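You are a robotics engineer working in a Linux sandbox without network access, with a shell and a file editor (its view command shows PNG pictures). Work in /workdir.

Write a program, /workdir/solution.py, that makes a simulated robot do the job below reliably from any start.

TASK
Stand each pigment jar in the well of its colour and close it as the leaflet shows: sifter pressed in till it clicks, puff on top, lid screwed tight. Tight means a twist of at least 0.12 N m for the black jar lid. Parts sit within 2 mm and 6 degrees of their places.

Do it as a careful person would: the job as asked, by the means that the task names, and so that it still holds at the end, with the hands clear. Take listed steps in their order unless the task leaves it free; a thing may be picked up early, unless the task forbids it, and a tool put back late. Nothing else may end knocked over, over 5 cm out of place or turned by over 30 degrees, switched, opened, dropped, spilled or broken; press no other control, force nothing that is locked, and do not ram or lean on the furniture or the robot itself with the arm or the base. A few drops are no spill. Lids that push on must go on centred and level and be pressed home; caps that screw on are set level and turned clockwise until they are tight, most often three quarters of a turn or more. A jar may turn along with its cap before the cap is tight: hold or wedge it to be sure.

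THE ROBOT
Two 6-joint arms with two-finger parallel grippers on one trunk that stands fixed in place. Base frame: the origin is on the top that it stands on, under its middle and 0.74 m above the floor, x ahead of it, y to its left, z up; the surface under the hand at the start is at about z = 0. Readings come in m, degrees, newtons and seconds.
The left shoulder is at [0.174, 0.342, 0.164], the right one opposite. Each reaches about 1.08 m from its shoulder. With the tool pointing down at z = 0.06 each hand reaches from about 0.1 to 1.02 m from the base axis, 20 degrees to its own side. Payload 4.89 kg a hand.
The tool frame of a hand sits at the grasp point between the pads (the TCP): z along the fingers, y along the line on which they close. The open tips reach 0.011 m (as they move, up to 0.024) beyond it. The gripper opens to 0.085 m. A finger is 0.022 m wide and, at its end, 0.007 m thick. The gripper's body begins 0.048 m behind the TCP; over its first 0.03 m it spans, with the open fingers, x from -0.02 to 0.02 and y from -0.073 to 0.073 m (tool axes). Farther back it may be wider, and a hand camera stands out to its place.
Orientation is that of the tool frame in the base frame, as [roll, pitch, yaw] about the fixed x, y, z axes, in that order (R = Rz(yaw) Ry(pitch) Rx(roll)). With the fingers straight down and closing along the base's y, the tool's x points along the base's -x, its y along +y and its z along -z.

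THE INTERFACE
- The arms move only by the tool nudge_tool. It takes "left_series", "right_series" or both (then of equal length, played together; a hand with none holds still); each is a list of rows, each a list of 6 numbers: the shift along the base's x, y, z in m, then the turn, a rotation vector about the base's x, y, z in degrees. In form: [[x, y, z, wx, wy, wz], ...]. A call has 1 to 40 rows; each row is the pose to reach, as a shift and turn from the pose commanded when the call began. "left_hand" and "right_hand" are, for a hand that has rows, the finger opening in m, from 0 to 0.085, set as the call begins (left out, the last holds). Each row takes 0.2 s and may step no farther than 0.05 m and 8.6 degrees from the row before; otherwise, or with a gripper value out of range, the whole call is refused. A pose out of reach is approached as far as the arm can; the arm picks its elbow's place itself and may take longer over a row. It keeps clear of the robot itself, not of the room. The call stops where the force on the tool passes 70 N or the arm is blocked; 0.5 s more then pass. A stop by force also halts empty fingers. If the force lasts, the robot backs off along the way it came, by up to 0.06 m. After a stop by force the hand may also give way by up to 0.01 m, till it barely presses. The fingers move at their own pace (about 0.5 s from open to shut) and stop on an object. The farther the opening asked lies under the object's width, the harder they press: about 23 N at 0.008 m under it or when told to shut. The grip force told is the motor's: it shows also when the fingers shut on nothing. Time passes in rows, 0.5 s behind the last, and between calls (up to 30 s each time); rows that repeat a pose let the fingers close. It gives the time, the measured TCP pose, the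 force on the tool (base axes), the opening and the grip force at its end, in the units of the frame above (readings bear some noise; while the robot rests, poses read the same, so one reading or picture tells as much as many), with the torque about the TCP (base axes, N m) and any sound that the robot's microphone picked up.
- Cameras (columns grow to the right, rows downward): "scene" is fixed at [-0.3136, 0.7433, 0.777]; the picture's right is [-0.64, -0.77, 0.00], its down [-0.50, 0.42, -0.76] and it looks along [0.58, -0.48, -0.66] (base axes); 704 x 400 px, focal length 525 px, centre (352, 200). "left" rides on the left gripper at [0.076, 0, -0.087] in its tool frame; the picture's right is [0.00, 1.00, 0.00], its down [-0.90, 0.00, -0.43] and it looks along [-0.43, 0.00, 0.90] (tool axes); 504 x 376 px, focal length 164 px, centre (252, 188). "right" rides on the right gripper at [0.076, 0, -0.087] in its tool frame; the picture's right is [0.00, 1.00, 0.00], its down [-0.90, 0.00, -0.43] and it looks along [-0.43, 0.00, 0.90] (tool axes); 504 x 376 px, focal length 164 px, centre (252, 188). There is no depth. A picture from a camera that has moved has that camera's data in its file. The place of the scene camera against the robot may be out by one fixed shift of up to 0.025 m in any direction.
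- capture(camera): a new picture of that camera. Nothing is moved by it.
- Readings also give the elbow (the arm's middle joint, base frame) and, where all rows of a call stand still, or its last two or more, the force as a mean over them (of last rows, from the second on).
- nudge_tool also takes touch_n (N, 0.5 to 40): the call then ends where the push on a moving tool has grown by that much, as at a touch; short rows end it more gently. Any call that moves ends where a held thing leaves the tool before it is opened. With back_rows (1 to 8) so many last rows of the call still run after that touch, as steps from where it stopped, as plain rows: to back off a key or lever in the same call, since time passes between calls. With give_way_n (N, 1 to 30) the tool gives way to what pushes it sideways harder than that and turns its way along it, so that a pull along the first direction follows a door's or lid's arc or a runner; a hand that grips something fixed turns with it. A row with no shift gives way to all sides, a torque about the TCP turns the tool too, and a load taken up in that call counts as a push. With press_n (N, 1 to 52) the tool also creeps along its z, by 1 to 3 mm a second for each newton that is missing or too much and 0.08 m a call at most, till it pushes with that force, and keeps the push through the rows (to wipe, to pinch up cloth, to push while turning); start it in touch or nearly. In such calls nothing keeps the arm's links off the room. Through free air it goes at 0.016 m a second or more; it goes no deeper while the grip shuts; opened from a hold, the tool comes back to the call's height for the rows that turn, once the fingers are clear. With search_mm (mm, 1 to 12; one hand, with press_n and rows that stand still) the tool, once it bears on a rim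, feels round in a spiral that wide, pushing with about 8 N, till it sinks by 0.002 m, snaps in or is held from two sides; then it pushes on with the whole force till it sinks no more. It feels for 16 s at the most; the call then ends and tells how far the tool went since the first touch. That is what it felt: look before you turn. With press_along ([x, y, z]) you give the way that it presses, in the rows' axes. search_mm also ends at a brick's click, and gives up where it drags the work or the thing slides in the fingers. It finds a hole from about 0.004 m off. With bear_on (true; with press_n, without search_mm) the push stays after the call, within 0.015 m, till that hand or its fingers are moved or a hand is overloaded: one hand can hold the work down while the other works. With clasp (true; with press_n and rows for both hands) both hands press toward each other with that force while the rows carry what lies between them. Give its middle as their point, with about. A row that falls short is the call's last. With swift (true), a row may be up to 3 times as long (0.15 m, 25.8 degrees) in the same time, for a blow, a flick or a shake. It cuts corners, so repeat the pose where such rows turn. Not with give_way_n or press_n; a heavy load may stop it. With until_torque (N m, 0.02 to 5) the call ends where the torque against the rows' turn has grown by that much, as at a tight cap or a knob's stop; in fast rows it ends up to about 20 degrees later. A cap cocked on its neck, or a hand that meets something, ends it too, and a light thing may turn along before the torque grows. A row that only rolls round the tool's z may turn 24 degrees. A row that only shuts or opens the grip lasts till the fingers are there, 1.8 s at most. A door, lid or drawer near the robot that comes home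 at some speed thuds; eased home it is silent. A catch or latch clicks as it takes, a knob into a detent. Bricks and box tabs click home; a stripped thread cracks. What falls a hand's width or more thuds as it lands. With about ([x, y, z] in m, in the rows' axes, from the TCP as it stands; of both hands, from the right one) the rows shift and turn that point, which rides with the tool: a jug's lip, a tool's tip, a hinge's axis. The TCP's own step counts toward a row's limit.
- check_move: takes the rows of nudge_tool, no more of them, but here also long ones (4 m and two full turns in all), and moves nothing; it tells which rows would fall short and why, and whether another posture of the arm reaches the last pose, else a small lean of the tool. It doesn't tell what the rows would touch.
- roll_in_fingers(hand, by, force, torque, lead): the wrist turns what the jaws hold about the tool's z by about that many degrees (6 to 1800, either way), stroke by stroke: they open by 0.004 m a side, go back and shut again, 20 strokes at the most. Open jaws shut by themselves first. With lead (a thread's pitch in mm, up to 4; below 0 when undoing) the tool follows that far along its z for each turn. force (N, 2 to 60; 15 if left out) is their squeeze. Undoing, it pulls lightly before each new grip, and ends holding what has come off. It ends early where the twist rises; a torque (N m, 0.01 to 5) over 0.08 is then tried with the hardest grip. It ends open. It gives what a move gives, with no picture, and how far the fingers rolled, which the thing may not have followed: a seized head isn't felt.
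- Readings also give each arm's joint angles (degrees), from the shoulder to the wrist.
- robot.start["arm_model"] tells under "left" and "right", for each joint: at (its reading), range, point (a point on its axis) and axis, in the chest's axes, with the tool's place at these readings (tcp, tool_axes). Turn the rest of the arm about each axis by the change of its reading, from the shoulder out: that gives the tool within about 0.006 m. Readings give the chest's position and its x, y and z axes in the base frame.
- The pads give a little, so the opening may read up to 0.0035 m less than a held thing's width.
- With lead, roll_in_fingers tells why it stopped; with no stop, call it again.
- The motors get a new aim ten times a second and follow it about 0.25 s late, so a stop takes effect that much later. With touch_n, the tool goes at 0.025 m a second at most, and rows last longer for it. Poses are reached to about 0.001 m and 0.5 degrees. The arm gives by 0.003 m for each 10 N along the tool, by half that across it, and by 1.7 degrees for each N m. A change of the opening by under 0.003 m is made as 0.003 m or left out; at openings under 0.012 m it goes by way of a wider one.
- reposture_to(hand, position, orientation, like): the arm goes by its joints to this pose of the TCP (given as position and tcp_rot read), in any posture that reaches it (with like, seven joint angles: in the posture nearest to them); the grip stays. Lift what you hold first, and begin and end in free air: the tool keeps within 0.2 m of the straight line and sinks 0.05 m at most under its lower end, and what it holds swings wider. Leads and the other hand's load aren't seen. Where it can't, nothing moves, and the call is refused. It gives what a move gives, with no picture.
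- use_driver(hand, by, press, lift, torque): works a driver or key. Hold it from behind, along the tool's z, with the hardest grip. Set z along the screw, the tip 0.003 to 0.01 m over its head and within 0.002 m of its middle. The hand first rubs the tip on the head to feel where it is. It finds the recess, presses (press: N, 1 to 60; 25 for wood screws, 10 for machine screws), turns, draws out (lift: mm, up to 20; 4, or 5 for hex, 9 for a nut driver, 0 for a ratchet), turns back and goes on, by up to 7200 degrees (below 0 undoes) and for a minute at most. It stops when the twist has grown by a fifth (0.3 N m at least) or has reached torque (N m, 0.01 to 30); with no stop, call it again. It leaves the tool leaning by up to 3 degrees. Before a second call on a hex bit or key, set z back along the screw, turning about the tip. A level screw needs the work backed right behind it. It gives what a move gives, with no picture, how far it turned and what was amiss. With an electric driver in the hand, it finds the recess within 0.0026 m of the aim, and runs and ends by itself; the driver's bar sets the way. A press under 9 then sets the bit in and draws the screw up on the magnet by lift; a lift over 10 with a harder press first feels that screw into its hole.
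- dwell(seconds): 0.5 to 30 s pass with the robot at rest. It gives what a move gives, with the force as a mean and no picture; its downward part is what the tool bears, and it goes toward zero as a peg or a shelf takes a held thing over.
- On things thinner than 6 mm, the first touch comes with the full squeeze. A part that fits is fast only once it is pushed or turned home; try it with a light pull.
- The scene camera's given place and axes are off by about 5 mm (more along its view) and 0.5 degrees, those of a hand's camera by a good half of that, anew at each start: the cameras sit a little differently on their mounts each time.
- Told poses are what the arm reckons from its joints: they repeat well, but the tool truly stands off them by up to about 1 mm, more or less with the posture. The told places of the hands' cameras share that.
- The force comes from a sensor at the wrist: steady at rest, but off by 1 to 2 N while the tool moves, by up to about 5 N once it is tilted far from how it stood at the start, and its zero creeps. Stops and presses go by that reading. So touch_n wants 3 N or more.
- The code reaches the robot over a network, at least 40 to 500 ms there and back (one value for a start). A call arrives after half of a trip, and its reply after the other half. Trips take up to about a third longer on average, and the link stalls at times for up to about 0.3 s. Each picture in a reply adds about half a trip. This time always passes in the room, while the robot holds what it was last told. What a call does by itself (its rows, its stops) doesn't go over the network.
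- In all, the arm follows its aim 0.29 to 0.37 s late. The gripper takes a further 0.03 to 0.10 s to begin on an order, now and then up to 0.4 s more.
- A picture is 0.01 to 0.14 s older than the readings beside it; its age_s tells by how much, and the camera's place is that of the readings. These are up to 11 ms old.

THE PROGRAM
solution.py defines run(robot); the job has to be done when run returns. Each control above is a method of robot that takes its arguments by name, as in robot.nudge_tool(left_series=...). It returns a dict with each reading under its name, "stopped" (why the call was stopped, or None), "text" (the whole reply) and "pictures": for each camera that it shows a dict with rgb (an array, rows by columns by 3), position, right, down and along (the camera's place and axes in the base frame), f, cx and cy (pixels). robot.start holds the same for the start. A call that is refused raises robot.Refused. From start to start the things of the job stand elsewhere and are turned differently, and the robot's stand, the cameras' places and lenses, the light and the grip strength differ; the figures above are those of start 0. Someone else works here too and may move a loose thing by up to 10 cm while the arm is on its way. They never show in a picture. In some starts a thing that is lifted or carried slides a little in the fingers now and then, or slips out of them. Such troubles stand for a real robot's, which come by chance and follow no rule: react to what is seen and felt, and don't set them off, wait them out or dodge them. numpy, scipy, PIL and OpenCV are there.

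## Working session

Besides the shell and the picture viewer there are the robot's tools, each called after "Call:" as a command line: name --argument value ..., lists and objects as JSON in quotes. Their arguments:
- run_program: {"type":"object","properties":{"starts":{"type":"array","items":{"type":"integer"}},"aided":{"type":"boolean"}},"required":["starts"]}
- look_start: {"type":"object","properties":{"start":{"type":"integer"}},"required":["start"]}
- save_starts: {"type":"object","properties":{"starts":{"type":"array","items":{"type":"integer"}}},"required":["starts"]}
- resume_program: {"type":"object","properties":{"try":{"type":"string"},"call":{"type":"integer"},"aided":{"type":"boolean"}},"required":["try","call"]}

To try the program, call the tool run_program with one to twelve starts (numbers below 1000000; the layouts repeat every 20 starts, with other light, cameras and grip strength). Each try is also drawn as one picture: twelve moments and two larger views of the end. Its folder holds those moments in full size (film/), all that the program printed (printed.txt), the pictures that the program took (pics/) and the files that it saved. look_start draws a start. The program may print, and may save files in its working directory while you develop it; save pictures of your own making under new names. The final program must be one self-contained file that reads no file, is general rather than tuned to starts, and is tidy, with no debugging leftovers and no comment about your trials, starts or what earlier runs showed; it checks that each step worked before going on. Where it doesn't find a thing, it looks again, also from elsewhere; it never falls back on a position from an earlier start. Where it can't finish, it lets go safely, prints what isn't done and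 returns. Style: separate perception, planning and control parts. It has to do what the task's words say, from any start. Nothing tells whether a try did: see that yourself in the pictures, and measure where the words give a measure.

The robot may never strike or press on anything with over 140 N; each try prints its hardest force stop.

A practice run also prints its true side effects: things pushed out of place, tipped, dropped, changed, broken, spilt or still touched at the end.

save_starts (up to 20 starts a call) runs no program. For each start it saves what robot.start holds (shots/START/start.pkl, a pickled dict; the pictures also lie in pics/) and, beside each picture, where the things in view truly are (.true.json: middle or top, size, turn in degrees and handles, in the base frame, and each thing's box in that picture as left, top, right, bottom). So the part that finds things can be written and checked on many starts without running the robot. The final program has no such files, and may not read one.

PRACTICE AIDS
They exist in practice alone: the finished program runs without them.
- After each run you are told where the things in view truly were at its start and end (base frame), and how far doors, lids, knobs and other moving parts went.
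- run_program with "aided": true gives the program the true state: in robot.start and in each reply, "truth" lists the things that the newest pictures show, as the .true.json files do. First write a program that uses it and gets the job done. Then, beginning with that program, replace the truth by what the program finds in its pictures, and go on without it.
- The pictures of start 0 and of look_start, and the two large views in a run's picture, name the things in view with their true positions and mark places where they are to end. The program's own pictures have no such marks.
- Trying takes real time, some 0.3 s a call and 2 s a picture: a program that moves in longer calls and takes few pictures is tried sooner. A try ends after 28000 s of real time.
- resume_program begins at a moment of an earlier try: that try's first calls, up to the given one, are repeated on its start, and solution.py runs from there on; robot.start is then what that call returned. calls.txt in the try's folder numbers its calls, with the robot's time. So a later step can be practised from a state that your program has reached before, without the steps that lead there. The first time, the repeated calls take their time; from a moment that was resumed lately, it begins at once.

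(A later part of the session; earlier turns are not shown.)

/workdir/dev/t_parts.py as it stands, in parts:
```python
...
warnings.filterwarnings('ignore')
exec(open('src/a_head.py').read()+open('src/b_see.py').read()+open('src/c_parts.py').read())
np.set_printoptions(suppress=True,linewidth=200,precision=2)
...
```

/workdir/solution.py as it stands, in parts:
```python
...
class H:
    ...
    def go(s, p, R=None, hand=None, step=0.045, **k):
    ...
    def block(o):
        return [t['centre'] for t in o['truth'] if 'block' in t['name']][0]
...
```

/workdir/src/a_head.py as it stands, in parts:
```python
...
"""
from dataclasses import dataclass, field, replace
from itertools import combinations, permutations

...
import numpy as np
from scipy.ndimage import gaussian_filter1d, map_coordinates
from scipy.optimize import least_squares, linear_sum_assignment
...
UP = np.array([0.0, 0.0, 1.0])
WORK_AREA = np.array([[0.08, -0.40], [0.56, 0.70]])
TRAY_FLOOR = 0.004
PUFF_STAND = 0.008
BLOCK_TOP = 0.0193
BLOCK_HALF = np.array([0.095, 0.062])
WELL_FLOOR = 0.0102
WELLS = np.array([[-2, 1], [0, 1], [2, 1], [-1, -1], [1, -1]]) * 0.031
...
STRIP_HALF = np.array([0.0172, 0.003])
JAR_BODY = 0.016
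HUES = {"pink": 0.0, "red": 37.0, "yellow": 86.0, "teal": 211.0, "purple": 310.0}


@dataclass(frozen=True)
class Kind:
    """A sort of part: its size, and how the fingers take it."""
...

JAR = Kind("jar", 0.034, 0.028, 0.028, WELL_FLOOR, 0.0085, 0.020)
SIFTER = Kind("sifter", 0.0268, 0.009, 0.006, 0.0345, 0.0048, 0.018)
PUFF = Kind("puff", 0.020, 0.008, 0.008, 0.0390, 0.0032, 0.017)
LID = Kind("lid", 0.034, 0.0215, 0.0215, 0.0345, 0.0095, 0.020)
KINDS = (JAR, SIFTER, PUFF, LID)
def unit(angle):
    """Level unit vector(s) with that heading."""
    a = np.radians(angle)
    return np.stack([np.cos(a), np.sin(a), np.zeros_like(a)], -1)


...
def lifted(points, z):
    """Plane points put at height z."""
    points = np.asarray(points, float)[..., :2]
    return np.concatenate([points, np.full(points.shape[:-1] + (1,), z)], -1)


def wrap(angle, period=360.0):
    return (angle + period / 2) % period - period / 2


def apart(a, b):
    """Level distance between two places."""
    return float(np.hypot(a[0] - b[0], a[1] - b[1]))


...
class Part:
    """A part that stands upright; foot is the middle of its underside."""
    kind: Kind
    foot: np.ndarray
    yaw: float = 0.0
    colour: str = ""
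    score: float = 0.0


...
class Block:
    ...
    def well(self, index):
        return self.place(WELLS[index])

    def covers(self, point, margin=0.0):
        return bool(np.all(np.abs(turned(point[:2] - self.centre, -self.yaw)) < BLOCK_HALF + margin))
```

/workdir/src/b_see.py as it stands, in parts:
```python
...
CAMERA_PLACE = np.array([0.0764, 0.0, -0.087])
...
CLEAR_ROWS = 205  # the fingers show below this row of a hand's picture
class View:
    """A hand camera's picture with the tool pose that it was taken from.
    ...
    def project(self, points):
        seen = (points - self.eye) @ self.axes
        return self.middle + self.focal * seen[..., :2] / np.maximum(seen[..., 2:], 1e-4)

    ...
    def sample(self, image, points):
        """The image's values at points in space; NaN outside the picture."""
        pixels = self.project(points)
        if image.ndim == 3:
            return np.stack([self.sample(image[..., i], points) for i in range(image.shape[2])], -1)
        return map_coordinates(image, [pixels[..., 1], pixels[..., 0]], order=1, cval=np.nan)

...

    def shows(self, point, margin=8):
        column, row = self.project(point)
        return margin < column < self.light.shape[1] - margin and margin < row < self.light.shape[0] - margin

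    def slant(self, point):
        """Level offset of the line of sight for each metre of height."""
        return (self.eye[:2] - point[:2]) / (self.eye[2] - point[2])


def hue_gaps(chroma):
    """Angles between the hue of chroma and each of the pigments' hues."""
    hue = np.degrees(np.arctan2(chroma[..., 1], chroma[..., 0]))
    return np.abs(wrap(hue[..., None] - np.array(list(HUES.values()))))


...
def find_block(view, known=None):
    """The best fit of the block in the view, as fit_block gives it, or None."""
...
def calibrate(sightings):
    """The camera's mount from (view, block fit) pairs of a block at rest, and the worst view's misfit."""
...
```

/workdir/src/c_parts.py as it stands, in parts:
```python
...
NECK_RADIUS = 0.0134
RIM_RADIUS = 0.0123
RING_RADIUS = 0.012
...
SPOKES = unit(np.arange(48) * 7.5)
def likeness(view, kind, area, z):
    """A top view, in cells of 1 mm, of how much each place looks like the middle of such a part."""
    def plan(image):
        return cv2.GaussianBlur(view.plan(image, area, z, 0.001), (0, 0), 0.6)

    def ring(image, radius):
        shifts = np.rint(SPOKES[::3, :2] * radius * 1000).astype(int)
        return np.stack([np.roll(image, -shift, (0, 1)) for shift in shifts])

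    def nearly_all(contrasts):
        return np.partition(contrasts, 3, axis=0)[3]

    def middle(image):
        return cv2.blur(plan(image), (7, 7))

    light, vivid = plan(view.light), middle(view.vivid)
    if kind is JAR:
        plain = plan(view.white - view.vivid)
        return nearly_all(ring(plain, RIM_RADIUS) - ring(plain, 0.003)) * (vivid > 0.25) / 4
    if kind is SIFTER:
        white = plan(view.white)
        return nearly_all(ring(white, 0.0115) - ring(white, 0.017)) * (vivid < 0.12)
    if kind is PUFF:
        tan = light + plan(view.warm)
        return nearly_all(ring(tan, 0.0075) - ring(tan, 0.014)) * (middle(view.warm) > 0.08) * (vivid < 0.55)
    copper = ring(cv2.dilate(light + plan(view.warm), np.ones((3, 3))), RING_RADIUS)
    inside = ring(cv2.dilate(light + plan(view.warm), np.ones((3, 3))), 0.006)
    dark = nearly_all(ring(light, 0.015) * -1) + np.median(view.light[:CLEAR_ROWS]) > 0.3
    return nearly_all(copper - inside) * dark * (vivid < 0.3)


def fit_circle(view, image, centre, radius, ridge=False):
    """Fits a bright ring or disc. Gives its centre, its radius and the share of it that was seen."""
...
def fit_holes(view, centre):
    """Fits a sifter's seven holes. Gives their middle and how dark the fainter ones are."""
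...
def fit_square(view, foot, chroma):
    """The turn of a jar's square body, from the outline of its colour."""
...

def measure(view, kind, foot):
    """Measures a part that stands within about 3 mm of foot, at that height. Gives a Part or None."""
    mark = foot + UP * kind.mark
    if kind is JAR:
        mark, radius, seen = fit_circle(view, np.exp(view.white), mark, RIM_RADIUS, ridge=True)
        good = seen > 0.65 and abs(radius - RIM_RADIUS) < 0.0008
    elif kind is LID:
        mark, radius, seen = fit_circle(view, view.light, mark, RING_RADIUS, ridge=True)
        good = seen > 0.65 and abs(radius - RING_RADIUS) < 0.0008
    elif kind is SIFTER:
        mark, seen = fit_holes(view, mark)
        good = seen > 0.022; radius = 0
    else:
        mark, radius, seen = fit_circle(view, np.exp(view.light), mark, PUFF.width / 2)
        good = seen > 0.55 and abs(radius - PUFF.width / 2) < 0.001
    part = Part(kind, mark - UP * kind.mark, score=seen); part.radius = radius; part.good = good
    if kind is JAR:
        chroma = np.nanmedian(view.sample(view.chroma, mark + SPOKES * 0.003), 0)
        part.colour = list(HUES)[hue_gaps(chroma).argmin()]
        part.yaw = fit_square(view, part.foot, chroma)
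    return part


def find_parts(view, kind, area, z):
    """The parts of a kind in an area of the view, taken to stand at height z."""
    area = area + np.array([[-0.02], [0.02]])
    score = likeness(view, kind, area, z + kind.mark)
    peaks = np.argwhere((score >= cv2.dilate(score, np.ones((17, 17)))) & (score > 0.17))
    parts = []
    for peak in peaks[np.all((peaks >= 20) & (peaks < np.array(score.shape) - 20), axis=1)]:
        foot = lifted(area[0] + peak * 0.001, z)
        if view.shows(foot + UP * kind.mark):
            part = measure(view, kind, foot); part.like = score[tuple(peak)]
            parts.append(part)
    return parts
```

```bash
cd /workdir && python - <<'EOF'
s=open('src/a_head.py').read()
s=s.replace('JAR = Kind("jar", 0.034, 0.028, 0.028, WELL_FLOOR, 0.0085, 0.020)','JAR = Kind("jar", 0.034, 0.028, 0.028, WELL_FLOOR, 0.0095, 0.020)')
s=s.replace('SIFTER = Kind("sifter", 0.0268, 0.009, 0.006,','SIFTER = Kind("sifter", 0.0268, 0.009, 0.0062,')
s=s.replace('''    colour: str = ""
    score: float = 0.0
''','''    colour: str = ""
''')
s=s.replace('''@dataclass
class Part:''','''def around(point, reach):
    """The square area that reaches so far from a place."""
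    return point[:2] + np.array([[-reach], [reach]])


@dataclass(eq=False)
class Part:''')
open('src/a_head.py','w').write(s)

s=open('src/b_see.py').read()
a=s.index("    def shows(");b=s.index("    def slant(")
s=s[:a]+'''    def shows(self, point):
        """Whether a place lies well inside the picture, above the fingers or between them."""
        column, row = self.project(point)
        lowest = CLEAR_ROWS + 75 * (abs(column - self.middle[0]) < 15)
        return 15 < column < self.light.shape[1] - 15 and 15 < row < lowest

'''+s[b:]
open('src/b_see.py','w').write(s)

s=open('src/c_parts.py').read()
s=s.replace("* (vivid < 0.12)\n","* (vivid < 0.12)\n")
s=s.replace("""    copper = ring(cv2.dilate(light + plan(view.warm), np.ones((3, 3))), RING_RADIUS)
    inside = ring(cv2.dilate(light + plan(view.warm), np.ones((3, 3))), 0.006)
    dark = nearly_all(ring(light, 0.015) * -1) + np.median(view.light[:CLEAR_ROWS]) > 0.3
    return nearly_all(copper - inside) * dark * (vivid < 0.3)
""","""    copper = cv2.dilate(light + plan(view.warm), np.ones((3, 3)))
    dark = nearly_all(np.median(view.light[:CLEAR_ROWS]) - ring(light, 0.015)) > 0.3
    return nearly_all(ring(copper, RING_RADIUS) - ring(copper, 0.006)) * dark * (vivid < 0.3) / 3
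""")
a=s.index("def measure(")
s=s[:a]+'''def measure(view, kind, foot):
    """Measures a part that stands within about 3 mm of foot, at that height. Gives a Part or None."""
    mark = foot + UP * kind.mark
    if kind is SIFTER:
        mark, darkness = fit_holes(view, mark)
        good = darkness > 0.022
    else:
        image, radius = {JAR: (np.exp(view.white), RIM_RADIUS), LID: (view.light, RING_RADIUS),
                         PUFF: (np.exp(view.light), PUFF.width / 2)}[kind]
        mark, found, seen = fit_circle(view, image, mark, radius, ridge=kind is not PUFF)
        good = seen > 0.6 and abs(found - radius) < 0.001
    if not good:
        return None
    part = Part(kind, mark - UP * kind.mark)
    if kind is JAR:
        chroma = np.median(np.nan_to_num(view.sample(view.chroma, mark + SPOKES * 0.003)), 0)
        part.colour = list(HUES)[hue_gaps(chroma).argmin()]
        part.yaw = fit_square(view, part.foot, chroma)
    return part


def find_parts(view, kind, area, z):
    """The parts of a kind in an area of the view, taken to stand at height z."""
    area = area + np.array([[-0.02], [0.02]])
    score = likeness(view, kind, area, z + kind.mark)
    peaks = np.argwhere((score >= cv2.dilate(score, np.ones((17, 17)))) & (score > 0.17))
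    peaks = peaks[np.all((peaks >= 20) & (peaks < np.array(score.shape) - 20), axis=1)]
    feet = [foot for foot in lifted(area[0] + peaks * 0.001, z) if view.shows(foot + UP * kind.mark)]
    return [part for part in (measure(view, kind, foot) for foot in feet) if part]


def find_near(view, kind, foot, reach=0.008):
    """The part of that kind nearest to foot, taken to stand at its height, or None."""
    parts = find_parts(view, kind, around(foot, reach), foot[2]) or [measure(view, kind, foot)]
    return min(filter(None, parts), key=lambda part: apart(part.foot, foot), default=None)


def triangulate(kind, first, second):
    """The foot of a part from two (view, foot) pairs, both measured at one assumed height."""
    (slant_a, a), (slant_b, b) = ((view.slant(foot + UP * kind.mark), foot) for view, foot in (first, second))
    parallax = slant_b - slant_a
    rise = (a - b)[:2] @ parallax / (parallax @ parallax + 1e-4)
    return a + np.append(slant_a, 1.0) * rise


def find_padded_neck(view, axis):
    """The axis of a jar that bears a sifter and a puff, seen from above, or None."""
    top = SIFTER_HOME + SIFTER.height
    neck, radius, seen = fit_circle(view, np.exp(view.white - view.vivid), lifted(axis, top), NECK_RADIUS)
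    tan = np.median(view.sample(view.warm, lifted(neck, PUFF.seat + PUFF.height) + SPOKES * 0.006))
    white = np.median(view.sample(view.warm, neck + SPOKES * 0.012))
    return neck[:2] if seen > 0.55 and abs(radius - NECK_RADIUS) < 0.001 and tan - white > 0.08 else None


'''
open('src/c_parts.py','w').write(s)
s=open('src/a_head.py').read()
s=s.replace('''JAR_BODY = 0.016
''','''JAR_BODY = 0.016
SIFTER_HOME = 0.033
LID_HOME = 0.0285
LID_PITCH = 0.002
''')
open('src/a_head.py','w').write(s)
EOF
cat > src/d_plan.py <<'EOF'
# ======================================================================================
# Planning
# ======================================================================================

FINGER_HALF = 0.011
FINGER_THICK = 0.007
WRIST_BACK = 0.242
WRIST_ASIDE = 0.133
STRETCH = (0.25, 0.86)   # how near to its arm's base and how far from it a wrist may be
WRIST_TURN = 145.0
LEANS = (0, 5, 10, 15, 20, 25, 30, 35)
LEAFLET_FOOT = 0.45
LEAFLET_SLOPE = 0.5
LEAFLET_TOP = 0.29
LEAFLET_SPAN = (-0.16, 0.47)
HAND_OUTLINE = np.array([(x, side * y, z) for side in (1, -1) for x, y, z in (
    (0.011, 0.03, 0.023), (-0.011, 0.03, 0.023), (0.02, 0.066, -0.04), (-0.02, 0.066, -0.04),
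    (-0.04, 0.03, -0.08), (-0.04, 0.03, -0.16), (0.098, 0.025, -0.075))])


@dataclass(frozen=True, eq=False)
class Pose:
    """A pose of the tool: fingers down, camera behind the heading yaw, wrist leaned toward that heading."""
    tcp: np.ndarray
    yaw: float = 0.0
    lean: float = 0.0

    @cached_property
    def axes(self):
        return Rotation.from_euler("ZY", [self.yaw, self.lean + 180], degrees=True).as_matrix()

    def carry(self, points):
        """Points of the tool's frame in the base frame."""
        return self.tcp + np.asarray(points) @ self.axes.T

    def shifted(self, shift):
        return replace(self, tcp=self.tcp + shift)


def tip_reach(opening):
    """How far the fingers' ends lie beyond the TCP."""
    return np.interp(opening, [0, 0.027, 0.034, 0.045, 0.06, 0.085], [0.0237, 0.0234, 0.0229, 0.0217, 0.0187, 0.011])


def grasp_pose(kind, foot, yaw, lean):
    """The pose in which the fingers' edge crosses the part's axis at the height of its bite."""
    pose = Pose(foot + UP * kind.bite, yaw, lean)
    return replace(pose, tcp=pose.carry([FINGER_HALF * np.tan(np.radians(lean)), 0, -tip_reach(kind.width)]))


def sighting(pose, point):
    """The pose shifted level so that its camera stands over the point."""
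    return pose.shifted(lifted(point[:2] - pose.carry(CAMERA_PLACE)[:2], 0.0))


@dataclass(frozen=True, eq=False)
class Arm:
    side: str
    base: np.ndarray

    def outward(self, pose):
        return pose.carry([0, 0, -WRIST_BACK])[:2] - self.base

    def easy_yaw(self, pose):
        """The yaw at which the wrist is in the middle of its range."""
        x, y = self.outward(pose)
        return np.degrees(np.arctan2(y, x) + np.sign(self.base[1]) * np.arcsin(min(1, WRIST_ASIDE / np.hypot(x, y))))

    def unwound(self, pose):
        easy = self.easy_yaw(pose)
        return replace(pose, yaw=easy + wrap(pose.yaw - easy))

    def strain(self, pose):
        """0 for a pose in easy reach; about 1 where the arm may fall short."""
        stretch, turn = np.hypot(*self.outward(pose)), abs(wrap(pose.yaw - self.easy_yaw(pose)))
        return max(0, STRETCH[0] - stretch, stretch - STRETCH[1]) / 0.01 + max(0, turn - WRIST_TURN) / 5

    def roomy(self, pose, least=STRETCH[0]):
        """The pose moved away from the arm's base, if its wrist is too near."""
        outward = self.outward(pose)
        return pose.shifted(lifted(outward * max(0, least / np.hypot(*outward) - 1), 0.0))

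    def route(self, start, goal):
        """Poses from start to goal, eased at both ends, that skirt the arm's base."""
        start, goal = self.unwound(start), self.unwound(goal)
        least = min(STRETCH[0], *(np.hypot(*self.outward(pose)) for pose in (start, goal)))
        turn = np.hypot(goal.yaw - start.yaw, goal.lean - start.lean)
        count = int(max(np.linalg.norm(goal.tcp - start.tcp) / 0.028, turn / 6.5)) + 2
        shares = np.cumsum(np.r_[0.5, np.ones(count - 2), 0.5]) / (count - 1)
        return [self.roomy(Pose(start.tcp + share * (goal.tcp - start.tcp), start.yaw + share * (goal.yaw - start.yaw),
                                start.lean + share * (goal.lean - start.lean)), least) for share in shares]

    def way_to_rest(self):
        """Poses that lead from over the arm's tray to where it leaves the other arm room."""
        if self.side == "left":
            return [Pose(np.array([0.38, 0.48, 0.25])), Pose(np.array([0.35, 0.75, 0.3]), 45),
                    Pose(np.array([0.17, 0.9, 0.3]), 80)]
        return [Pose(np.array([0.40, -0.22, 0.25])), Pose(np.array([0.5, -0.33, 0.28]))]

    def lookouts(self):
        """Poses from which the arm's camera sees its own tray, the middle, and the other tray."""
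        own, other = (0.46, -0.05) if self.side == "left" else (-0.13, 0.34)
        places = [(0.38, own, 0.17), (0.37, 0.16, 0.17), (0.33, own + 0.1, 0.14), (0.43, own - 0.06, 0.14),
                  (0.31, 0.05, 0.14), (0.40, 0.27, 0.14), (0.38, other, 0.17)]
        return [self.roomy(Pose(np.array(place), 0.0, 12.0)) for place in places]


@dataclass
class Scene:
    """What is known of the table: the block, the loose parts, and each well's axis and progress."""
    block: Block = None
    loose: list = field(default_factory=list)
    axes: list = field(default_factory=list)
    progress: list = field(default_factory=lambda: [0] * len(WELLS))

    def set_block(self, block):
        self.block = block
        self.axes = [block.well(index) for index in range(len(WELLS))]

    def update(self, view, area):
        """Replaces what was known of the loose parts in that area by what the view shows."""
        def in_view(part):
            return np.all((area[0] < part.foot[:2]) & (part.foot[:2] < area[1])) and view.shows(part.foot)

        seen = []
        for kind in KINDS:
            seen += [part for part in find_parts(view, kind, area, PUFF_STAND if kind is PUFF else TRAY_FLOOR)
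                     if not (self.block and self.block.covers(part.foot, 0.005))
                     and all(apart(part.foot, other.foot) > 0.012 for other in seen)]
        self.loose = seen + [part for part in self.loose
                             if not in_view(part) and all(apart(part.foot, other.foot) > 0.012 for other in seen)]

    def leaflet_depth(self, pose):
        """How far the hand reaches into the room where the leaflet may lean."""
        foot = LEAFLET_FOOT
        if self.block:
            foot = max(foot, self.block.place(BLOCK_HALF * [[1, 1], [1, -1], [-1, 1], [-1, -1]])[:, 0].max() + 0.005)
        x, y, z = pose.carry(HAND_OUTLINE).T
        near = (LEAFLET_SPAN[0] < y) & (y < LEAFLET_SPAN[1]) & (z < LEAFLET_TOP)
        return max(0.0, np.max((x - foot - LEAFLET_SLOPE * z) * near))

    def crowding(self, pose, part):
        """How far the open fingers come inside a margin round the part's neighbours."""
        opening = part.kind.width + 0.012
        fingers = pose.carry([(x, side * (opening / 2 + out * (FINGER_THICK + 0.3 * up)), tip_reach(opening) - up)
                              for x in (-FINGER_HALF, 0, FINGER_HALF) for side in (1, -1) for out in (0, 1)
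                              for up in (0, 0.01, 0.02, 0.03)])
        worst = 0.0
        for other in self.loose:
            if 0.012 < apart(other.foot, part.foot) < 0.08:
                radius = other.kind.width * (0.65 if other.kind is JAR else 0.5)
                gaps = np.maximum(np.hypot(*(fingers - other.foot)[:, :2].T) - radius,
                                  fingers[:, 2] - other.foot[2] - other.kind.height)
                worst = max(worst, 0.004 - gaps.min())
        return worst

    def hazard(self, arm, pose):
        return arm.strain(pose) + self.leaflet_depth(pose) / 0.005

    def cost(self, arm, pose, point):
        """How awkward it is to work on a point in this pose, and to look at it first."""
        turn = abs(wrap(pose.yaw - arm.easy_yaw(pose)))
        look = sighting(pose.shifted(UP * 0.04), point)
        return self.hazard(arm, pose) + 0.1 * min(5.0, self.hazard(arm, look)) + (turn / 200) ** 2

    def sight(self, arm, hover, point):
        """A pose at the height of hover whose camera stands as nearly over the point as is safe."""
        shift = sighting(hover, point).tcp - hover.tcp
        poses = [hover.shifted(shift * share) for share in (1.0, 0.8, 0.6, 0.4, 0.2, 0.0)]
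        return next(pose for pose in poses if self.hazard(arm, pose) <= self.hazard(arm, hover) + 0.05)

    def transfers(self, arm, part, seat, shunned):
        """Ways to carry a part upright to its seat, as (cost, pick, place). shunned lists yaws that failed."""
        def ranked(thing, lean, penalty):
            yaws = thing.yaw + np.arange(0, 360, 90) if part.kind is JAR else np.arange(0, 360, 15)
            poses = [grasp_pose(part.kind, thing.foot, yaw, lean) for yaw in yaws]
            costs = [self.cost(arm, pose, thing.foot) + penalty(pose) for pose in poses]
            return [(costs[i], poses[i]) for i in np.argsort(costs)[:2]]

        def hindrance(pose):
            return self.crowding(pose, part) / 0.001 + 5 * sum(abs(wrap(pose.yaw - yaw, 180)) < 40 for yaw in shunned)

        return [(pick_cost + place_cost + lean / 20, pick, place) for lean in LEANS
                for (pick_cost, pick), (place_cost, place) in product(ranked(part, lean, hindrance),
                                                                      ranked(seat, lean, lambda pose: 0.0))]

    def stances(self, arm, point, leans=(0,)):
        """Poses with the TCP at the point, as (cost, pose)."""
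        poses = [Pose(point, yaw, lean) for yaw in range(0, 360, 15) for lean in leans]
        return [(self.cost(arm, pose, point) + pose.lean / 20, pose) for pose in poses]

    def sweep(self, arm, pose):
        """The first and last yaw of the longest clockwise stroke that is safe in this place."""
        yaws = arm.easy_yaw(pose) + np.arange(WRIST_TURN - 5, -WRIST_TURN, -10)
        depths = np.array([self.leaflet_depth(replace(pose, yaw=yaw)) for yaw in yaws])
        runs, _ = label(depths <= np.sort(depths)[len(depths) // 2] + 0.001)
        longest = yaws[runs == np.bincount(runs[runs > 0]).argmax()]
        return longest[0], longest[-1]

    def calibration_poses(self, arm):
        """Poses that see the block from several sides, heights and places."""
        over = lifted(self.block.centre, 0.0)
        easy = arm.easy_yaw(Pose(over))
        poses = []
        for turn, aside, height, lean in ((75, 0, 0.13, 0), (75, 0, 0.08, 0), (0, 0.06, 0.08, 0), (0, 0, 0.11, 20),
                                          (0, -0.06, 0.08, 0), (-75, 0, 0.08, 0), (-75, 0, 0.13, 0)):
            yaw = easy + turn
            pose = sighting(Pose(over + UP * height, yaw, lean), over - 0.04 * unit(yaw) + aside * unit(yaw + 90))
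            pose = arm.roomy(pose)
            poses.append(arm.roomy(pose.shifted([-self.leaflet_depth(pose), 0, 0])))
        return poses


EOF
sed -i 's/^from itertools import combinations, permutations/from functools import cached_property\nfrom itertools import combinations, permutations, product/; s/^from scipy.ndimage import gaussian_filter1d, map_coordinates/from scipy.ndimage import gaussian_filter1d, label, map_coordinates/' src/a_head.py
grep -h -A3 -m3 "check_move" runs/00[3-9]*/calls.txt | head -20; grep -rh "reach" runs/*/printed.txt | cut -c1-400 | sort | uniq | head -8; grep -rh "stopped" runs/*/printed.txt | cut -c1-200 | sort | uniq -c | head
```

```text
13 14.8 s check_move
14 15.2 s check_move
15 15.6 s check_move
16 15.9 s check_move
17 16.2 s check_move
18 16.6 s check_move
--
4 4.7 s check_move
5 5.1 s check_move
6 5.5 s check_move
7 5.8 s check_move
8 6.2 s check_move
9 6.5 s check_move
(0.196, 0.543) -90 left hand would fall short: row 1 (row 1: the arm would meet the robot's body; short by 0.189 m and 40.0 degrees; no clear posture reaches the last pose from here; it does with the tool turned by [11.0, 11.0, 0.0] degrees about the base axes)
(0.196, 0.543) 0 left hand would fall short: row 1 (row 1: the arm would meet the robot's body; short by 0.208 m and 0.0 degrees; no clear posture reaches the last pose from here; it does with the tool turned by [-11.0, 11.0, 0.0] degrees about the base axes)
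(0.196, 0.543) 90 left hand would fall short: row 1 (row 1: the arm would meet the robot's body; short by 0.207 m and 44.0 degrees; no clear posture reaches the last pose from here; it does with the tool turned by [-30.0, 0.0, 0.0] degrees about the base axes)
(0.197, 0.393) -90 left hand would fall short: row 1 (row 1: the arm would meet the robot's body; short by 0.099 m and 30.0 degrees; no clear posture reaches the last pose from here)
(0.197, 0.393) 0 left hand would fall short: row 1 (row 1: the arm would meet the robot's body; short by 0.118 m and 0.0 degrees; no clear posture reaches the last pose from here; it does with the tool turned by [0.0, 30.0, 0.0] degrees about the base axes)
(0.197, 0.393) 90 left hand would fall short: row 1 (row 1: the arm would meet the robot's body; short by 0.099 m and 30.0 degrees; no clear posture reaches the last pose from here)
(0.197, 0.468) -90 left hand would fall short: row 1 (row 1: the arm would meet the robot's body; short by 0.14 m and 35.0 degrees; no clear posture reaches the last pose from here)
(0.197, 0.468) 0 left hand would fall short: row 1 (row 1: the arm would meet the robot's body; short by 0.166 m and 0.0 degrees; no clear posture reaches the last pose from here; it does with the tool turned by [-21.0, 21.0, 0.0] degrees about the base axes)
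      2    stopped: stopped in row 11 (left hand): the force on the tool changed by as muc
      1    stopped: stopped in row 12 (right hand): the force on the tool changed by as mu
      1    stopped: stopped in row 2 (left hand): the arm was blocked (arm near the other 
      1    stopped: stopped in row 2 (right hand): the force on the tool passed its limit 
      1    stopped: stopped in row 22 (right hand): the force on the tool changed by as mu
      1    stopped: stopped in row 27 (right hand): the force on the tool changed by as mu
      1    stopped: stopped in row 6 (left hand): the force on the tool changed by as much
      1    stopped: stopped in row 8 (left hand): the force on the tool changed by as much
      2    stopped: stopped in row 9 (right hand): the force on the tool changed by as muc
      1 159.9 [0.2018, 0.1985, 0.0614] [180.0, -0.5, 90.2] 0.0508 [0.03, 0.06, 0.01] ['fingers rolled: 990.0', 'strokes: 7'] ['stopped', 'text', 't', 'chest position', 'chest axes', 'fingers rolled', 'strokes
```

```bash
cd /workdir && cat > src/e_hand.py <<'EOF'
# ======================================================================================
# Control
# ======================================================================================

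MOST_ROWS = 40
STILL = np.zeros((3, 6))
GIVE = 0.0003   # how far the arm gives for each newton


class Setback(Exception):
    """A step did not work out; it may be tried again."""


class Hand:
    """Moves one arm and its fingers, and checks that they did as told."""

    def __init__(self, robot, side):
        self.robot = robot
        base = np.add(robot.start["chest position"], robot.start["arm_model"][side]["point"][0])
        self.arm = Arm(side, base[:2])
        self.reading = robot.start
        self.mount = np.zeros(6)
        self.held_width = 0.0
        self.sounds = ""

    def read(self, name):
        return np.array(self.reading[f"{self.arm.side}_{name}"])

    @property
    def rotation(self):
        return Rotation.from_euler("xyz", self.read("tcp_rot"), degrees=True)

    @property
    def pose(self):
        _, across, along = self.rotation.as_matrix().T
        yaw = np.degrees(np.arctan2(across[1], across[0])) - 90
        return Pose(self.read("position"), yaw, np.degrees(np.arctan2(-along @ unit(yaw), -along[2])))

    @property
    def push(self):
        return self.read("ft_force")[2]

    def look(self):
        picture = self.robot.capture(camera=self.arm.side)["pictures"][self.arm.side]
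        return View(picture, self.read("position"), self.mount)

    def rows_to(self, poses):
        turns = Rotation.from_matrix([pose.axes for pose in poses]) * self.rotation.inv()
        return np.c_[[pose.tcp - self.read("position") for pose in poses], turns.as_rotvec(degrees=True)]

    def nudge(self, rows, opening=None, **options):
        """Plays the rows. Tells whether the call was stopped."""
        options[f"{self.arm.side}_series"] = np.round(rows, 5).tolist()
        if opening is not None:
            options[f"{self.arm.side}_hand"] = opening
        try:
            self.reading = self.robot.nudge_tool(**options)
        except self.robot.Refused as refusal:
            raise Setback(f"a move was refused: {refusal}") from refusal
        self.sounds += " ".join(line for line in self.reading["text"].splitlines() if line.startswith("heard"))
        if self.read("width") < self.held_width - 0.0013:
            self.held_width = 0.0
            raise Setback("the part slipped out of the fingers")
        return bool(self.reading["stopped"])

    def route(self, goals):
        return [pose for start, goal in zip([self.pose] + goals, goals) for pose in self.arm.route(start, goal)]

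    def reaches(self, goals):
        """Whether the arm can pass through these poses."""
        legs = [self.arm.route(start, goal) for start, goal in zip([self.pose] + goals, goals)]
        stride = sum(map(len, legs)) // (MOST_ROWS - len(legs)) + 1
        rows = self.rows_to([pose for leg in legs for pose in leg[::-stride][::-1]])
        try:
            return "every row is in reach" in self.robot.check_move(**{f"{self.arm.side}_series": rows.tolist()})["text"]
        except self.robot.Refused:
            return False

    def miss(self, goal):
        row = self.rows_to([goal])[0]
        return np.linalg.norm(row[:3]) + 0.0003 * np.linalg.norm(row[3:])

    def travel(self, *goals, opening=None, exact=False):
        """Moves through free air by way of these poses and comes to rest at the last."""
        poses = self.route(list(goals)) + [goals[-1]] * 2
        for first in range(0, len(poses), MOST_ROWS):
            part = poses[first:first + MOST_ROWS]
            if self.nudge(self.rows_to(part), opening) or self.miss(part[-1]) > 0.012:
                raise Setback(f"the {self.arm.side} arm did not get where it was sent")
        for _ in range(2):
            if self.miss(goals[-1]) > (0.0004 if exact else 0.004):
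                self.nudge(self.rows_to([goals[-1]] * 3))

    def rise(self, height):
        """Lifts the tool straight up to that height, gently at first."""
        pose = self.pose
        if pose.tcp[2] < height - 0.002:
            lifts = np.minimum(height - pose.tcp[2], np.cumsum(np.minimum(0.003 * 1.6 ** np.arange(24), 0.025)))
            self.nudge(np.outer(np.unique(lifts), [0, 0, 1, 0, 0, 0]))

    def lower(self, height, step, force=3.5):
        """Sinks straight down to that height, or till the tool bears on something. Tells whether it bears."""
        free = self.push
        for _ in range(3):
            start = self.read("position")[2]
            count = int(np.clip(np.ceil((start - height) / step), 1, MOST_ROWS - 2))
            shares = np.r_[np.arange(1, count + 1) / count, 1, 1]
            stopped = self.nudge(np.outer(shares * (height - start), [0, 0, 1, 0, 0, 0]), touch_n=force)
            if self.push - free > 1.5 or (stopped and start - self.read("position")[2] < 0.0005):
                return True
            if not stopped:
                return False
        return True

    def grip(self, kind):
        """Closes the fingers on a part of that kind."""
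        self.nudge(np.zeros((5, 6)), kind.squeeze)
        if not -0.0020 < self.read("width") - kind.width < 0.0015:
            raise Setback(f"the fingers did not close on the {kind.name}")
        self.held_width = float(self.read("width"))

    def release(self, opening, relief=0.0):
        """Opens the fingers, taking back a push of so many newtons."""
        self.held_width = 0.0
        self.nudge(STILL + [0, 0, GIVE * max(0.0, relief), 0, 0, 0], opening)

    def twist(self, angle, step, **options):
        """Turns the tool clockwise about the vertical. Gives the angle turned and whether it was stopped."""
        before = self.pose.yaw
        count = int(np.ceil(angle / step))
        turns = -angle * np.r_[np.arange(1, count + 1) / count, 1, 1]
        stopped = self.nudge(np.outer(turns, [0, 0, 0, 0, 0, 1]), **options)
        return (before - self.pose.yaw + 30) % 360 - 30, stopped


EOF
cat > src/f_job.py <<'EOF'
# ======================================================================================
# The job
# ======================================================================================

EMPTY, JAR_IN, SIFTER_ON, SIFTER_IN, PUFF_ON, LID_ON, LID_TIGHT = range(7)
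STEP_NAMES = ("jar not in its well", "no sifter", "sifter not pressed in", "no puff", "no lid", "lid not tight")
STACK_TOPS = (0.032, 0.038, 0.0435, 0.0435, 0.047, 0.056, 0.056)
ATTEMPTS = 6
TIGHT = 0.24
THREAD_TURN = 1070.0


@dataclass
class Load:
    """A part in the fingers: its foot in the tool's frame, and the pose that it was taken in."""
    part: Part
    offset: np.ndarray
    taken: Pose

    def pose_for(self, foot, like):
        return replace(like, tcp=foot - like.axes @ self.offset)


class Job:
    def __init__(self, robot):
        self.hands = [Hand(robot, side) for side in ("right", "left")]
        self.hand = None
        self.load = None
        self.scene = Scene()
        self.shunned = []
        self.reasons = {}

    # ---- the order of work ----

    def run(self):
        self.get_ready()
        for stages in ((JAR_IN,), (SIFTER_ON, SIFTER_IN), (PUFF_ON,), (LID_ON, LID_TIGHT)):
            for well, stage in product(range(len(WELLS)), stages):
                if self.scene.progress[well] == stage - 1:
                    self.advance(well, stage)

    def advance(self, well, stage):
        """Brings a well to the next stage, trying again after a setback."""
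        step = {JAR_IN: partial(self.bring, JAR), SIFTER_ON: partial(self.bring, SIFTER), SIFTER_IN: self.press,
                PUFF_ON: partial(self.bring, PUFF), LID_ON: partial(self.bring, LID), LID_TIGHT: self.screw}[stage]
        self.shunned = []
        for _ in range(ATTEMPTS):
            try:
                step(well)
                self.scene.progress[well] = stage
                return
            except Setback as setback:
                self.reasons[well] = str(setback)
                self.let_go()

    def let_go(self):
        """Puts back what the hand holds, opens it and lifts it clear."""
        with suppress(Setback):
            if self.load and self.hand.held_width:
                self.put_back()
        with suppress(Setback):
            self.load = None
            self.hand.release(min(0.085, float(self.hand.read("width")) + 0.012))
            self.hand.rise(0.11)

    def finish(self):
        """Leaves the hands clear and tells what is not done."""
        with suppress(Setback):
            if self.hand:
                self.let_go()
                self.rest()
        names = self.scene.block.colours if self.scene.block else ("a",) * len(WELLS)
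        for well, progress in enumerate(self.scene.progress):
            if progress < LID_TIGHT:
                print(f"Not done: {names[well]} jar, {STEP_NAMES[progress]} ({self.reasons.get(well, 'not begun')}).")
        if min(self.scene.progress) == LID_TIGHT:
            print("All five jars stand in their wells, closed tight.")

    # ---- the two arms ----

    def get_ready(self):
        """Clears the table of both arms, then lets each calibrate its camera and look over its tray."""
        for self.hand in self.hands:
            pose = self.hand.pose
            self.hand.travel(replace(pose, tcp=np.array([min(pose.tcp[0], 0.40), pose.tcp[1], max(pose.tcp[2], 0.25)])))
            self.rest()
        for hand in self.hands:
            self.use(hand)
            self.calibrate_camera()
            self.survey(hand.arm.lookouts()[0])

    def rest(self):
        self.hand.rise(0.12)
        self.hand.travel(*self.hand.arm.way_to_rest(), opening=0.085)
        self.hand = None

    def use(self, hand):
        if hand is not self.hand:
            if self.hand:
                self.rest()
            self.hand = hand
            hand.travel(*hand.arm.way_to_rest()[-2::-1])

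    def choose(self, options):
        """Takes up the arm with the cheapest option within its reach; options(arm) lists (cost, poses...)."""
        lists = {hand: sorted(options(hand.arm), key=lambda option: option[0]) for hand in self.hands}
        for hand in sorted(self.hands, key=lambda hand: lists[hand][0][0] + 1.5 * (hand is not self.hand)):
            for cost, *poses in lists[hand][:24]:
                if cost < 14:
                    self.use(hand)
                    way = [stop for pose in poses for stop in (pose.shifted(UP * 0.05), pose, pose.shifted(UP * 0.05))]
                    if hand.reaches(way):
                        return poses
        raise Setback("neither arm can get there")

    def cruising(self, pose, kind):
        """The pose at the height at which a part in the fingers clears everything on the table."""
        top = STACK_TOPS[min(LID_TIGHT, max(self.scene.progress) + 1)]
        height = grasp_pose(kind, UP * (top + 0.016), pose.yaw, pose.lean).tcp[2]
        return replace(pose, tcp=lifted(pose.tcp, height))

    # ---- looking ----

    def look_from(self, pose, opening=None):
        self.hand.travel(pose, opening=opening)
        return self.hand.look()

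    def look_down(self, pose, kind, point, opening=None):
        """Looks at a point from as nearly above it as is safe, with the hand turned as in pose."""
        high = self.cruising(pose, kind)
        self.hand.rise(high.tcp[2])
        sight = self.scene.sight(self.hand.arm, high, point)
        return self.look_from(sight if self.hand.reaches([sight]) else high, opening)

    def survey(self, pose):
        self.scene.update(self.look_from(pose, 0.085), WORK_AREA)

    def seek_block(self):
        """Looks for the block, from one place after another."""
        own, *others = self.hand.arm.lookouts()
        self.hand.rise(0.11)
        for pose in others + [own]:
            fit = self.hand.reaches([pose]) and find_block(self.look_from(pose), self.scene.block)
            if fit:
                return self.scene.set_block(fit[0])
        raise Setback("the block was not found")

    def calibrate_camera(self):
        """Finds how the hand's camera sits on its mount, from views of the block."""
        for _ in range(3):
            self.seek_block()
            sightings = []
            for pose in self.scene.calibration_poses(self.hand.arm):
                if self.hand.reaches([pose]):
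                    view = self.look_from(pose)
                    fit = find_block(view, self.scene.block)
                    sightings += [(view, fit)] if fit else []
            if len(sightings) >= 5:
                self.hand.mount, misfit = calibrate(sightings)
                if misfit < 0.0005:
                    return self.scene.set_block(sightings[-1][1][0])
                self.hand.mount = np.zeros(6)
        raise Setback(f"the {self.hand.arm.side} camera could not be calibrated")

    def seek_part(self, kind, colour):
        """A loose part of that kind and colour; where none is known, both arms look for one."""
        def known():
            return [part for part in self.scene.loose if part.kind is kind and part.colour == colour]

        for hand in sorted(self.hands, key=lambda hand: (hand.arm.side == "left") != (kind in (JAR, SIFTER))):
            for pose in hand.arm.lookouts():
                if not known():
                    self.use(hand)
                    hand.rise(0.11)
                    if hand.reaches([pose]):
                        self.survey(pose)
        if not known():
            raise Setback(f"no loose {kind.name} was found")
        return min(known(), key=lambda part: apart(part.foot, self.scene.block.centre))

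    def recognise(self, view, well, stage):
        """The axis of a well if the view shows the well at that stage, else None."""
        axis = self.scene.axes[well]
        if stage == EMPTY:
            fit = find_block(view, self.scene.block)
            if fit:
                self.scene.set_block(fit[0])
            return fit and self.scene.axes[well]
        if stage == PUFF_ON:
            return find_padded_neck(view, axis)
        kind, height = {JAR_IN: (JAR, JAR.seat), SIFTER_ON: (SIFTER, SIFTER.seat), SIFTER_IN: (SIFTER, SIFTER_HOME),
                        LID_ON: (LID, LID.seat), LID_TIGHT: (LID, LID_HOME)}[stage]
        part = find_near(view, kind, lifted(axis, height))
        return part.foot[:2] if part and part.colour in ("", self.scene.block.colours[well]) else None

    def inspect(self, well, stage, pose, kind, opening=None):
        """Looks down on a well, checks that it is at that stage, and gives its axis."""
        expected = self.scene.axes[well]
        axis = self.recognise(self.look_down(pose, kind, expected, opening), well, stage)
        if axis is None:
            self.seek_block()
            if stage > EMPTY or apart(self.scene.axes[well], expected) > 0.003:
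                raise Setback("the well does not look as it should")
            axis = self.scene.axes[well]
        self.scene.axes[well] = axis
        if apart(axis, expected) > 0.012:
            raise Setback("the block was moved")
        return axis

    # ---- carrying a part ----

    def bring(self, kind, well):
        """Fetches a part and sets it into or onto the well."""
        block, stage = self.scene.block, self.scene.progress[well]
        part = self.seek_part(kind, block.colours[well] if kind is JAR else "")
        seat = Part(kind, lifted(self.scene.axes[well], kind.seat), block.yaw)
        pick, place = self.choose(lambda arm: self.scene.transfers(arm, part, seat, self.shunned))
        self.take(*self.approach(part, pick))
        axis = self.inspect(well, stage, place, kind)
        if kind is JAR:
            place = replace(place, yaw=place.yaw + wrap(self.scene.block.yaw - place.yaw, 90))
        self.set_down(lifted(axis, kind.seat), place, STACK_TOPS[stage] if stage else BLOCK_TOP)
        if apart(self.inspect(well, stage + 1, place, kind), axis) > 0.0025:
            raise Setback(f"the {kind.name} does not sit in its place")

    def approach(self, part, pick):
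        """Brings the open fingers over a part and measures it from two sides. Gives it and the grasp."""
        kind, scene = part.kind, self.scene
        aside = 0.04 * unit(pick.yaw + 90) * (pick.lean > 12)
        far = self.look_down(pick, kind, part.foot + aside, kind.width + 0.012)
        seen = find_near(far, kind, part.foot)
        scene.update(far, around(part.foot, 0.11))
        if not seen or seen.colour != part.colour or abs(wrap(seen.yaw - part.yaw, 90)) > 10:
            scene.loose = [other for other in scene.loose if other is not part]
            raise Setback(f"the {kind.name} was moved")
        yaw = pick.yaw + (wrap(seen.yaw - pick.yaw, 90) if kind is JAR else 0)
        grasp = grasp_pose(kind, seen.foot, yaw, pick.lean)
        if scene.crowding(grasp, seen) > 0.002 and not self.shunned:
            self.shunned.append(yaw)
            raise Setback(f"something is in the way of the {kind.name}")

        above = grasp.shifted(UP * (max(0.04, seen.foot[2] + kind.height + 0.012) - seen.foot[2] - kind.bite))
        near = self.look_from(above)
        again = find_near(near, kind, seen.foot)
        if not again:
            raise Setback(f"the {kind.name} was moved")
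        sightings = sorted([(far, seen.foot), (near, again.foot)], key=lambda pair: np.hypot(*pair[0].slant(pair[1])))
        foot = triangulate(kind, *sightings)
        if abs(foot[2] - seen.foot[2]) < 0.002:
            foot = sightings[0][1]
        return replace(seen, foot=foot), grasp_pose(kind, foot, yaw, pick.lean)

    def take(self, part, grasp):
        """Sinks over a part, grips it and lifts it."""
        hand = self.hand
        hand.travel(replace(grasp, tcp=lifted(grasp.tcp, hand.pose.tcp[2])), exact=True)
        if hand.lower(grasp.tcp[2], 0.003) and hand.pose.tcp[2] > grasp.tcp[2] + 0.0015:
            self.shunned.append(grasp.yaw)
            raise Setback(f"the fingers met something beside the {part.kind.name}")
        hand.grip(part.kind)
        offset = hand.rotation.inv().apply(part.foot - hand.read("position")) * [1, 0, 1]
        self.load = Load(part, offset, grasp)
        self.scene.loose = [other for other in self.scene.loose if apart(other.foot, part.foot) > 0.012]
        hand.rise(self.cruising(grasp, part.kind).tcp[2])

    def set_down(self, seat, place, rim):
        """Lowers the load past a rim at that height onto its seat, and lets go."""
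        hand, kind = self.hand, self.load.part.kind
        above = self.load.pose_for(lifted(seat, rim + 0.005), place)
        hand.travel(self.cruising(above, kind), above, exact=True)
        view = hand.look()
        held = find_near(view, kind, hand.pose.carry(self.load.offset))
        free = hand.push
        goal = self.load.pose_for(seat, place).tcp[2]
        bears = hand.lower(goal - 0.003, 0.0012)
        self.note("set", held and (held.foot - view.tcp) @ view.tool - self.load.offset, bears, hand.pose.tcp[2] - goal)
        if not bears or hand.pose.tcp[2] > goal + (0.0025 if place.lean < 8 else 0.0045):
            raise Setback(f"the {kind.name} did not go into its place")
        hand.release(kind.width + 0.010, hand.push - free)
        self.load = None

    def put_back(self):
        """Stands the load where it was taken from."""
        hand, load = self.hand, self.load
        back = load.pose_for(load.part.foot, load.taken)
        high = self.cruising(back, load.part.kind)
        hand.rise(high.tcp[2])
        hand.travel(high, back.shifted(UP * 0.02))
        hand.lower(back.tcp[2] - 0.002, 0.0015)
        self.scene.loose.append(load.part)

    def note(self, *what):
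        pass

    # ---- closing a jar ----

    def press(self, well):
        """Presses the sifter in with the shut fingers till it clicks."""
        top = SIFTER.seat + SIFTER.height + tip_reach(0.0)
        pose, = self.choose(lambda arm: self.scene.stances(arm, lifted(self.scene.axes[well], top)))
        pose = replace(pose, tcp=lifted(self.inspect(well, SIFTER_ON, pose, SIFTER, 0.0), top))
        hand = self.hand
        hand.travel(self.cruising(pose, SIFTER), pose.shifted(UP * 0.005), exact=True)
        hand.sounds = ""
        for force in (22.0, 34.0):
            hand.lower(top - 0.018, 0.0015, force)
            self.note("press", hand.pose.tcp[2] - top, hand.push, hand.sounds)
            hand.rise(top + 0.008)
            if "snap" in hand.sounds or "click" in hand.sounds:
                return
        raise Setback("the sifter did not click")

    def screw(self, well):
        """Turns the lid down, stroke by stroke, till it is tight."""
        point = grasp_pose(LID, lifted(self.scene.axes[well], LID.seat), 0, 0).tcp
        pose, = self.choose(lambda arm: self.scene.stances(arm, point))
        hand = self.hand
        axis = self.scene.axes[well]
        first, last = self.scene.sweep(hand.arm, pose)
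        start = grasp_pose(LID, lifted(axis, LID.seat), first, 0)
        hand.rise(self.cruising(start, LID).tcp[2])
        hand.travel(self.cruising(start, LID), start.shifted(UP * 0.018), opening=LID.width + 0.011, exact=True)
        if hand.lower(start.tcp[2], 0.003):
            raise Setback("the fingers met something beside the lid")
        total, torque = 0.0, 0.0
        while torque < TIGHT:
            if total > THREAD_TURN + 500:
                raise Setback("the lid turns without getting tight")
            hand.travel(start.shifted(-UP * LID_PITCH * min(total, THREAD_TURN) / 360), exact=True)
            angle, torque = self.stroke(first - last)
            total += angle
            self.note("stroke", angle, total, torque, hand.pose.tcp[2] - start.tcp[2])
            hand.release(LID.width + 0.011, 4.0)
        self.inspect(well, LID_TIGHT, hand.pose, LID)

    def stroke(self, span):
        """Grips the lid and turns it by span at most. Gives the angle and the twist reached."""
        hand = self.hand
        zero = hand.read("torque")[2]
        hand.grip(LID)
        angle, stopped = hand.twist(span, 8.0, press_n=4.0, until_torque=0.07)
        torque = hand.read("torque")[2] - zero
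        while (stopped or torque > 0.08) and torque < TIGHT and angle < span + 5:
            angle += hand.twist(1.0 if torque > 0.19 else 2.5, 2.5)[0]
            torque = hand.read("torque")[2] - zero
            self.note("   tighten", angle, torque)
        return angle, torque


def run(robot):
    job = Job(robot)
    try:
        job.run()
    except Setback as setback:
        print(f"Stopped: {setback}.")
    finally:
        job.finish()
EOF
sed -i 's/^from functools import cached_property/from functools import cached_property, partial/; s/^from dataclasses import/from contextlib import suppress\nfrom dataclasses import/' src/a_head.py
cat > dev/z_trace.py <<'EOF'


# ---------------- development tracing (never in the final file) ----------------
import pickle as _pickle, time as _time, functools as _ft, traceback as _tb
np.set_printoptions(suppress=True, linewidth=200, precision=4)
_T = open('trace.txt', 'w'); _LOG = []; _S = dict(n=0, t=0.0, truth=None, pics=0)
def _fmt(x):
    if isinstance(x, Pose): return 'Pose(%.4f %.4f %.4f y%.0f l%.0f)' % (*x.tcp, x.yaw, x.lean)
    if isinstance(x, Part): return '%s%s(%.4f %.4f %.4f y%.0f)' % (x.colour, x.kind.name, *x.foot, x.yaw)
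    if isinstance(x, Kind): return x.name
    if isinstance(x, View): return 'view%d' % x.n
    if isinstance(x, Block): return 'Block(%.4f %.4f y%.1f)' % (*x.centre, x.yaw)
    if isinstance(x, Hand): return x.arm.side
    if isinstance(x, (float, np.floating)): return '%.4f' % x
    if isinstance(x, (list, tuple)): return '[' + ', '.join(map(_fmt, x[:12])) + ']'
    if isinstance(x, np.ndarray) and x.size > 9: return 'arr'
    if callable(x): return 'fn'
    return str(x)
def _say(*a):
    print('%4d %6.1f' % (_S['n'], _S['t']), *[x if isinstance(x, str) else _fmt(x) for x in a], file=_T, flush=True)
class _Rec:
    def __init__(s, r): s._r = r; s.start = r.start; s.Refused = r.Refused
    def __getattr__(s, name):
        f = getattr(s._r, name)
        def g(**k):
            o = f(**k); _S['n'] += 1; _S['t'] = o.get('t', _S['t'])
            if o.get('truth'): _S['truth'] = o['truth']
            ex = [l for l in o['text'].split('\n') if not l.startswith(('left', 'right', 'chest', 't:', 'truth'))]
            if name == 'check_move':
                if 'every row' not in o['text']: _say('   CHECK', o['text'][:170].replace('\n', ' '))
            elif name != 'capture' and ex and not (len(ex) == 1 and ('changed by as much' in ex[0] or ex[0].startswith('mean'))): _say('   TEXT', ' | '.join(ex)[:220])
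            _LOG.append(dict(n=_S['n'], name=name, args=k, out={a: b for a, b in o.items() if a not in ('pictures', 'arm_model')}))
            return o
        return g
_VIEWS = []
_look = Hand.look
def _look2(self):
    v = _look(self); v.n = _S['n']; _S['pics'] += 1
    _VIEWS.append(dict(n=v.n, side=self.arm.side, tcp=v.tcp, mount=self.mount.copy(), width=float(self.read('width')), truth=_S['truth'], by=[f.name for f in _tb.extract_stack()[-9:-1] if f.name not in ('w', 'look_from', 'look_down')][-2:]))
    return v
Hand.look = _look2
def _wrap(owner, name, pre=False):
    f = getattr(owner, name) if owner else globals()[name]
    @_ft.wraps(f)
    def w(*a, **k):
        args = a[1:] if owner else a
        if pre: _say(name, *args)
        try: r = f(*a, **k)
        except Setback as e:
            if not getattr(e, 'told', 0): _say('!! SETBACK in', name, str(e)); e.told = 1
            raise
        if not pre: _say('  ', name, *args, '->', r)
        return r
    if owner: setattr(owner, name, w)
    else: globals()[name] = w
for _n in ('bring', 'press', 'screw', 'let_go', 'put_back', 'seek_block', 'calibrate_camera', 'take', 'set_down', 'survey'): _wrap(Job, _n, True)
for _n in ('choose', 'approach', 'recognise'): _wrap(Job, _n)
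for _n in ('triangulate', 'calibrate'): _wrap(None, _n)
Job.note = lambda self, *a: _say('  ', *a)
_run = run
def run(robot):
    t0 = _time.process_time()
    try: _run(_Rec(robot))
    except BaseException: _say(_tb.format_exc()); raise
    finally:
        _pickle.dump(dict(log=_LOG, views=_VIEWS), open('log.pkl', 'wb'))
        print('calls', _S['n'], 'pics', _S['pics'], 'robot s', round(_S['t']), 'cpu', round(_time.process_time() - t0), 'setbacks', open('trace.txt').read().count('SETBACK'))
EOF
cat > dev/build.sh <<'EOF'
#!/bin/sh
cd /workdir; cat src/[a-f]_*.py > /tmp/core.py; cp /tmp/core.py solution.py
[ "$1" = final ] || cat dev/z_trace.py >> solution.py
python -m py_compile solution.py && (python -m pyflakes /tmp/core.py 2>/dev/null; wc -l /tmp/core.py)
EOF
chmod +x dev/build.sh; dev/build.sh
```

```text
1166 /tmp/core.py
```

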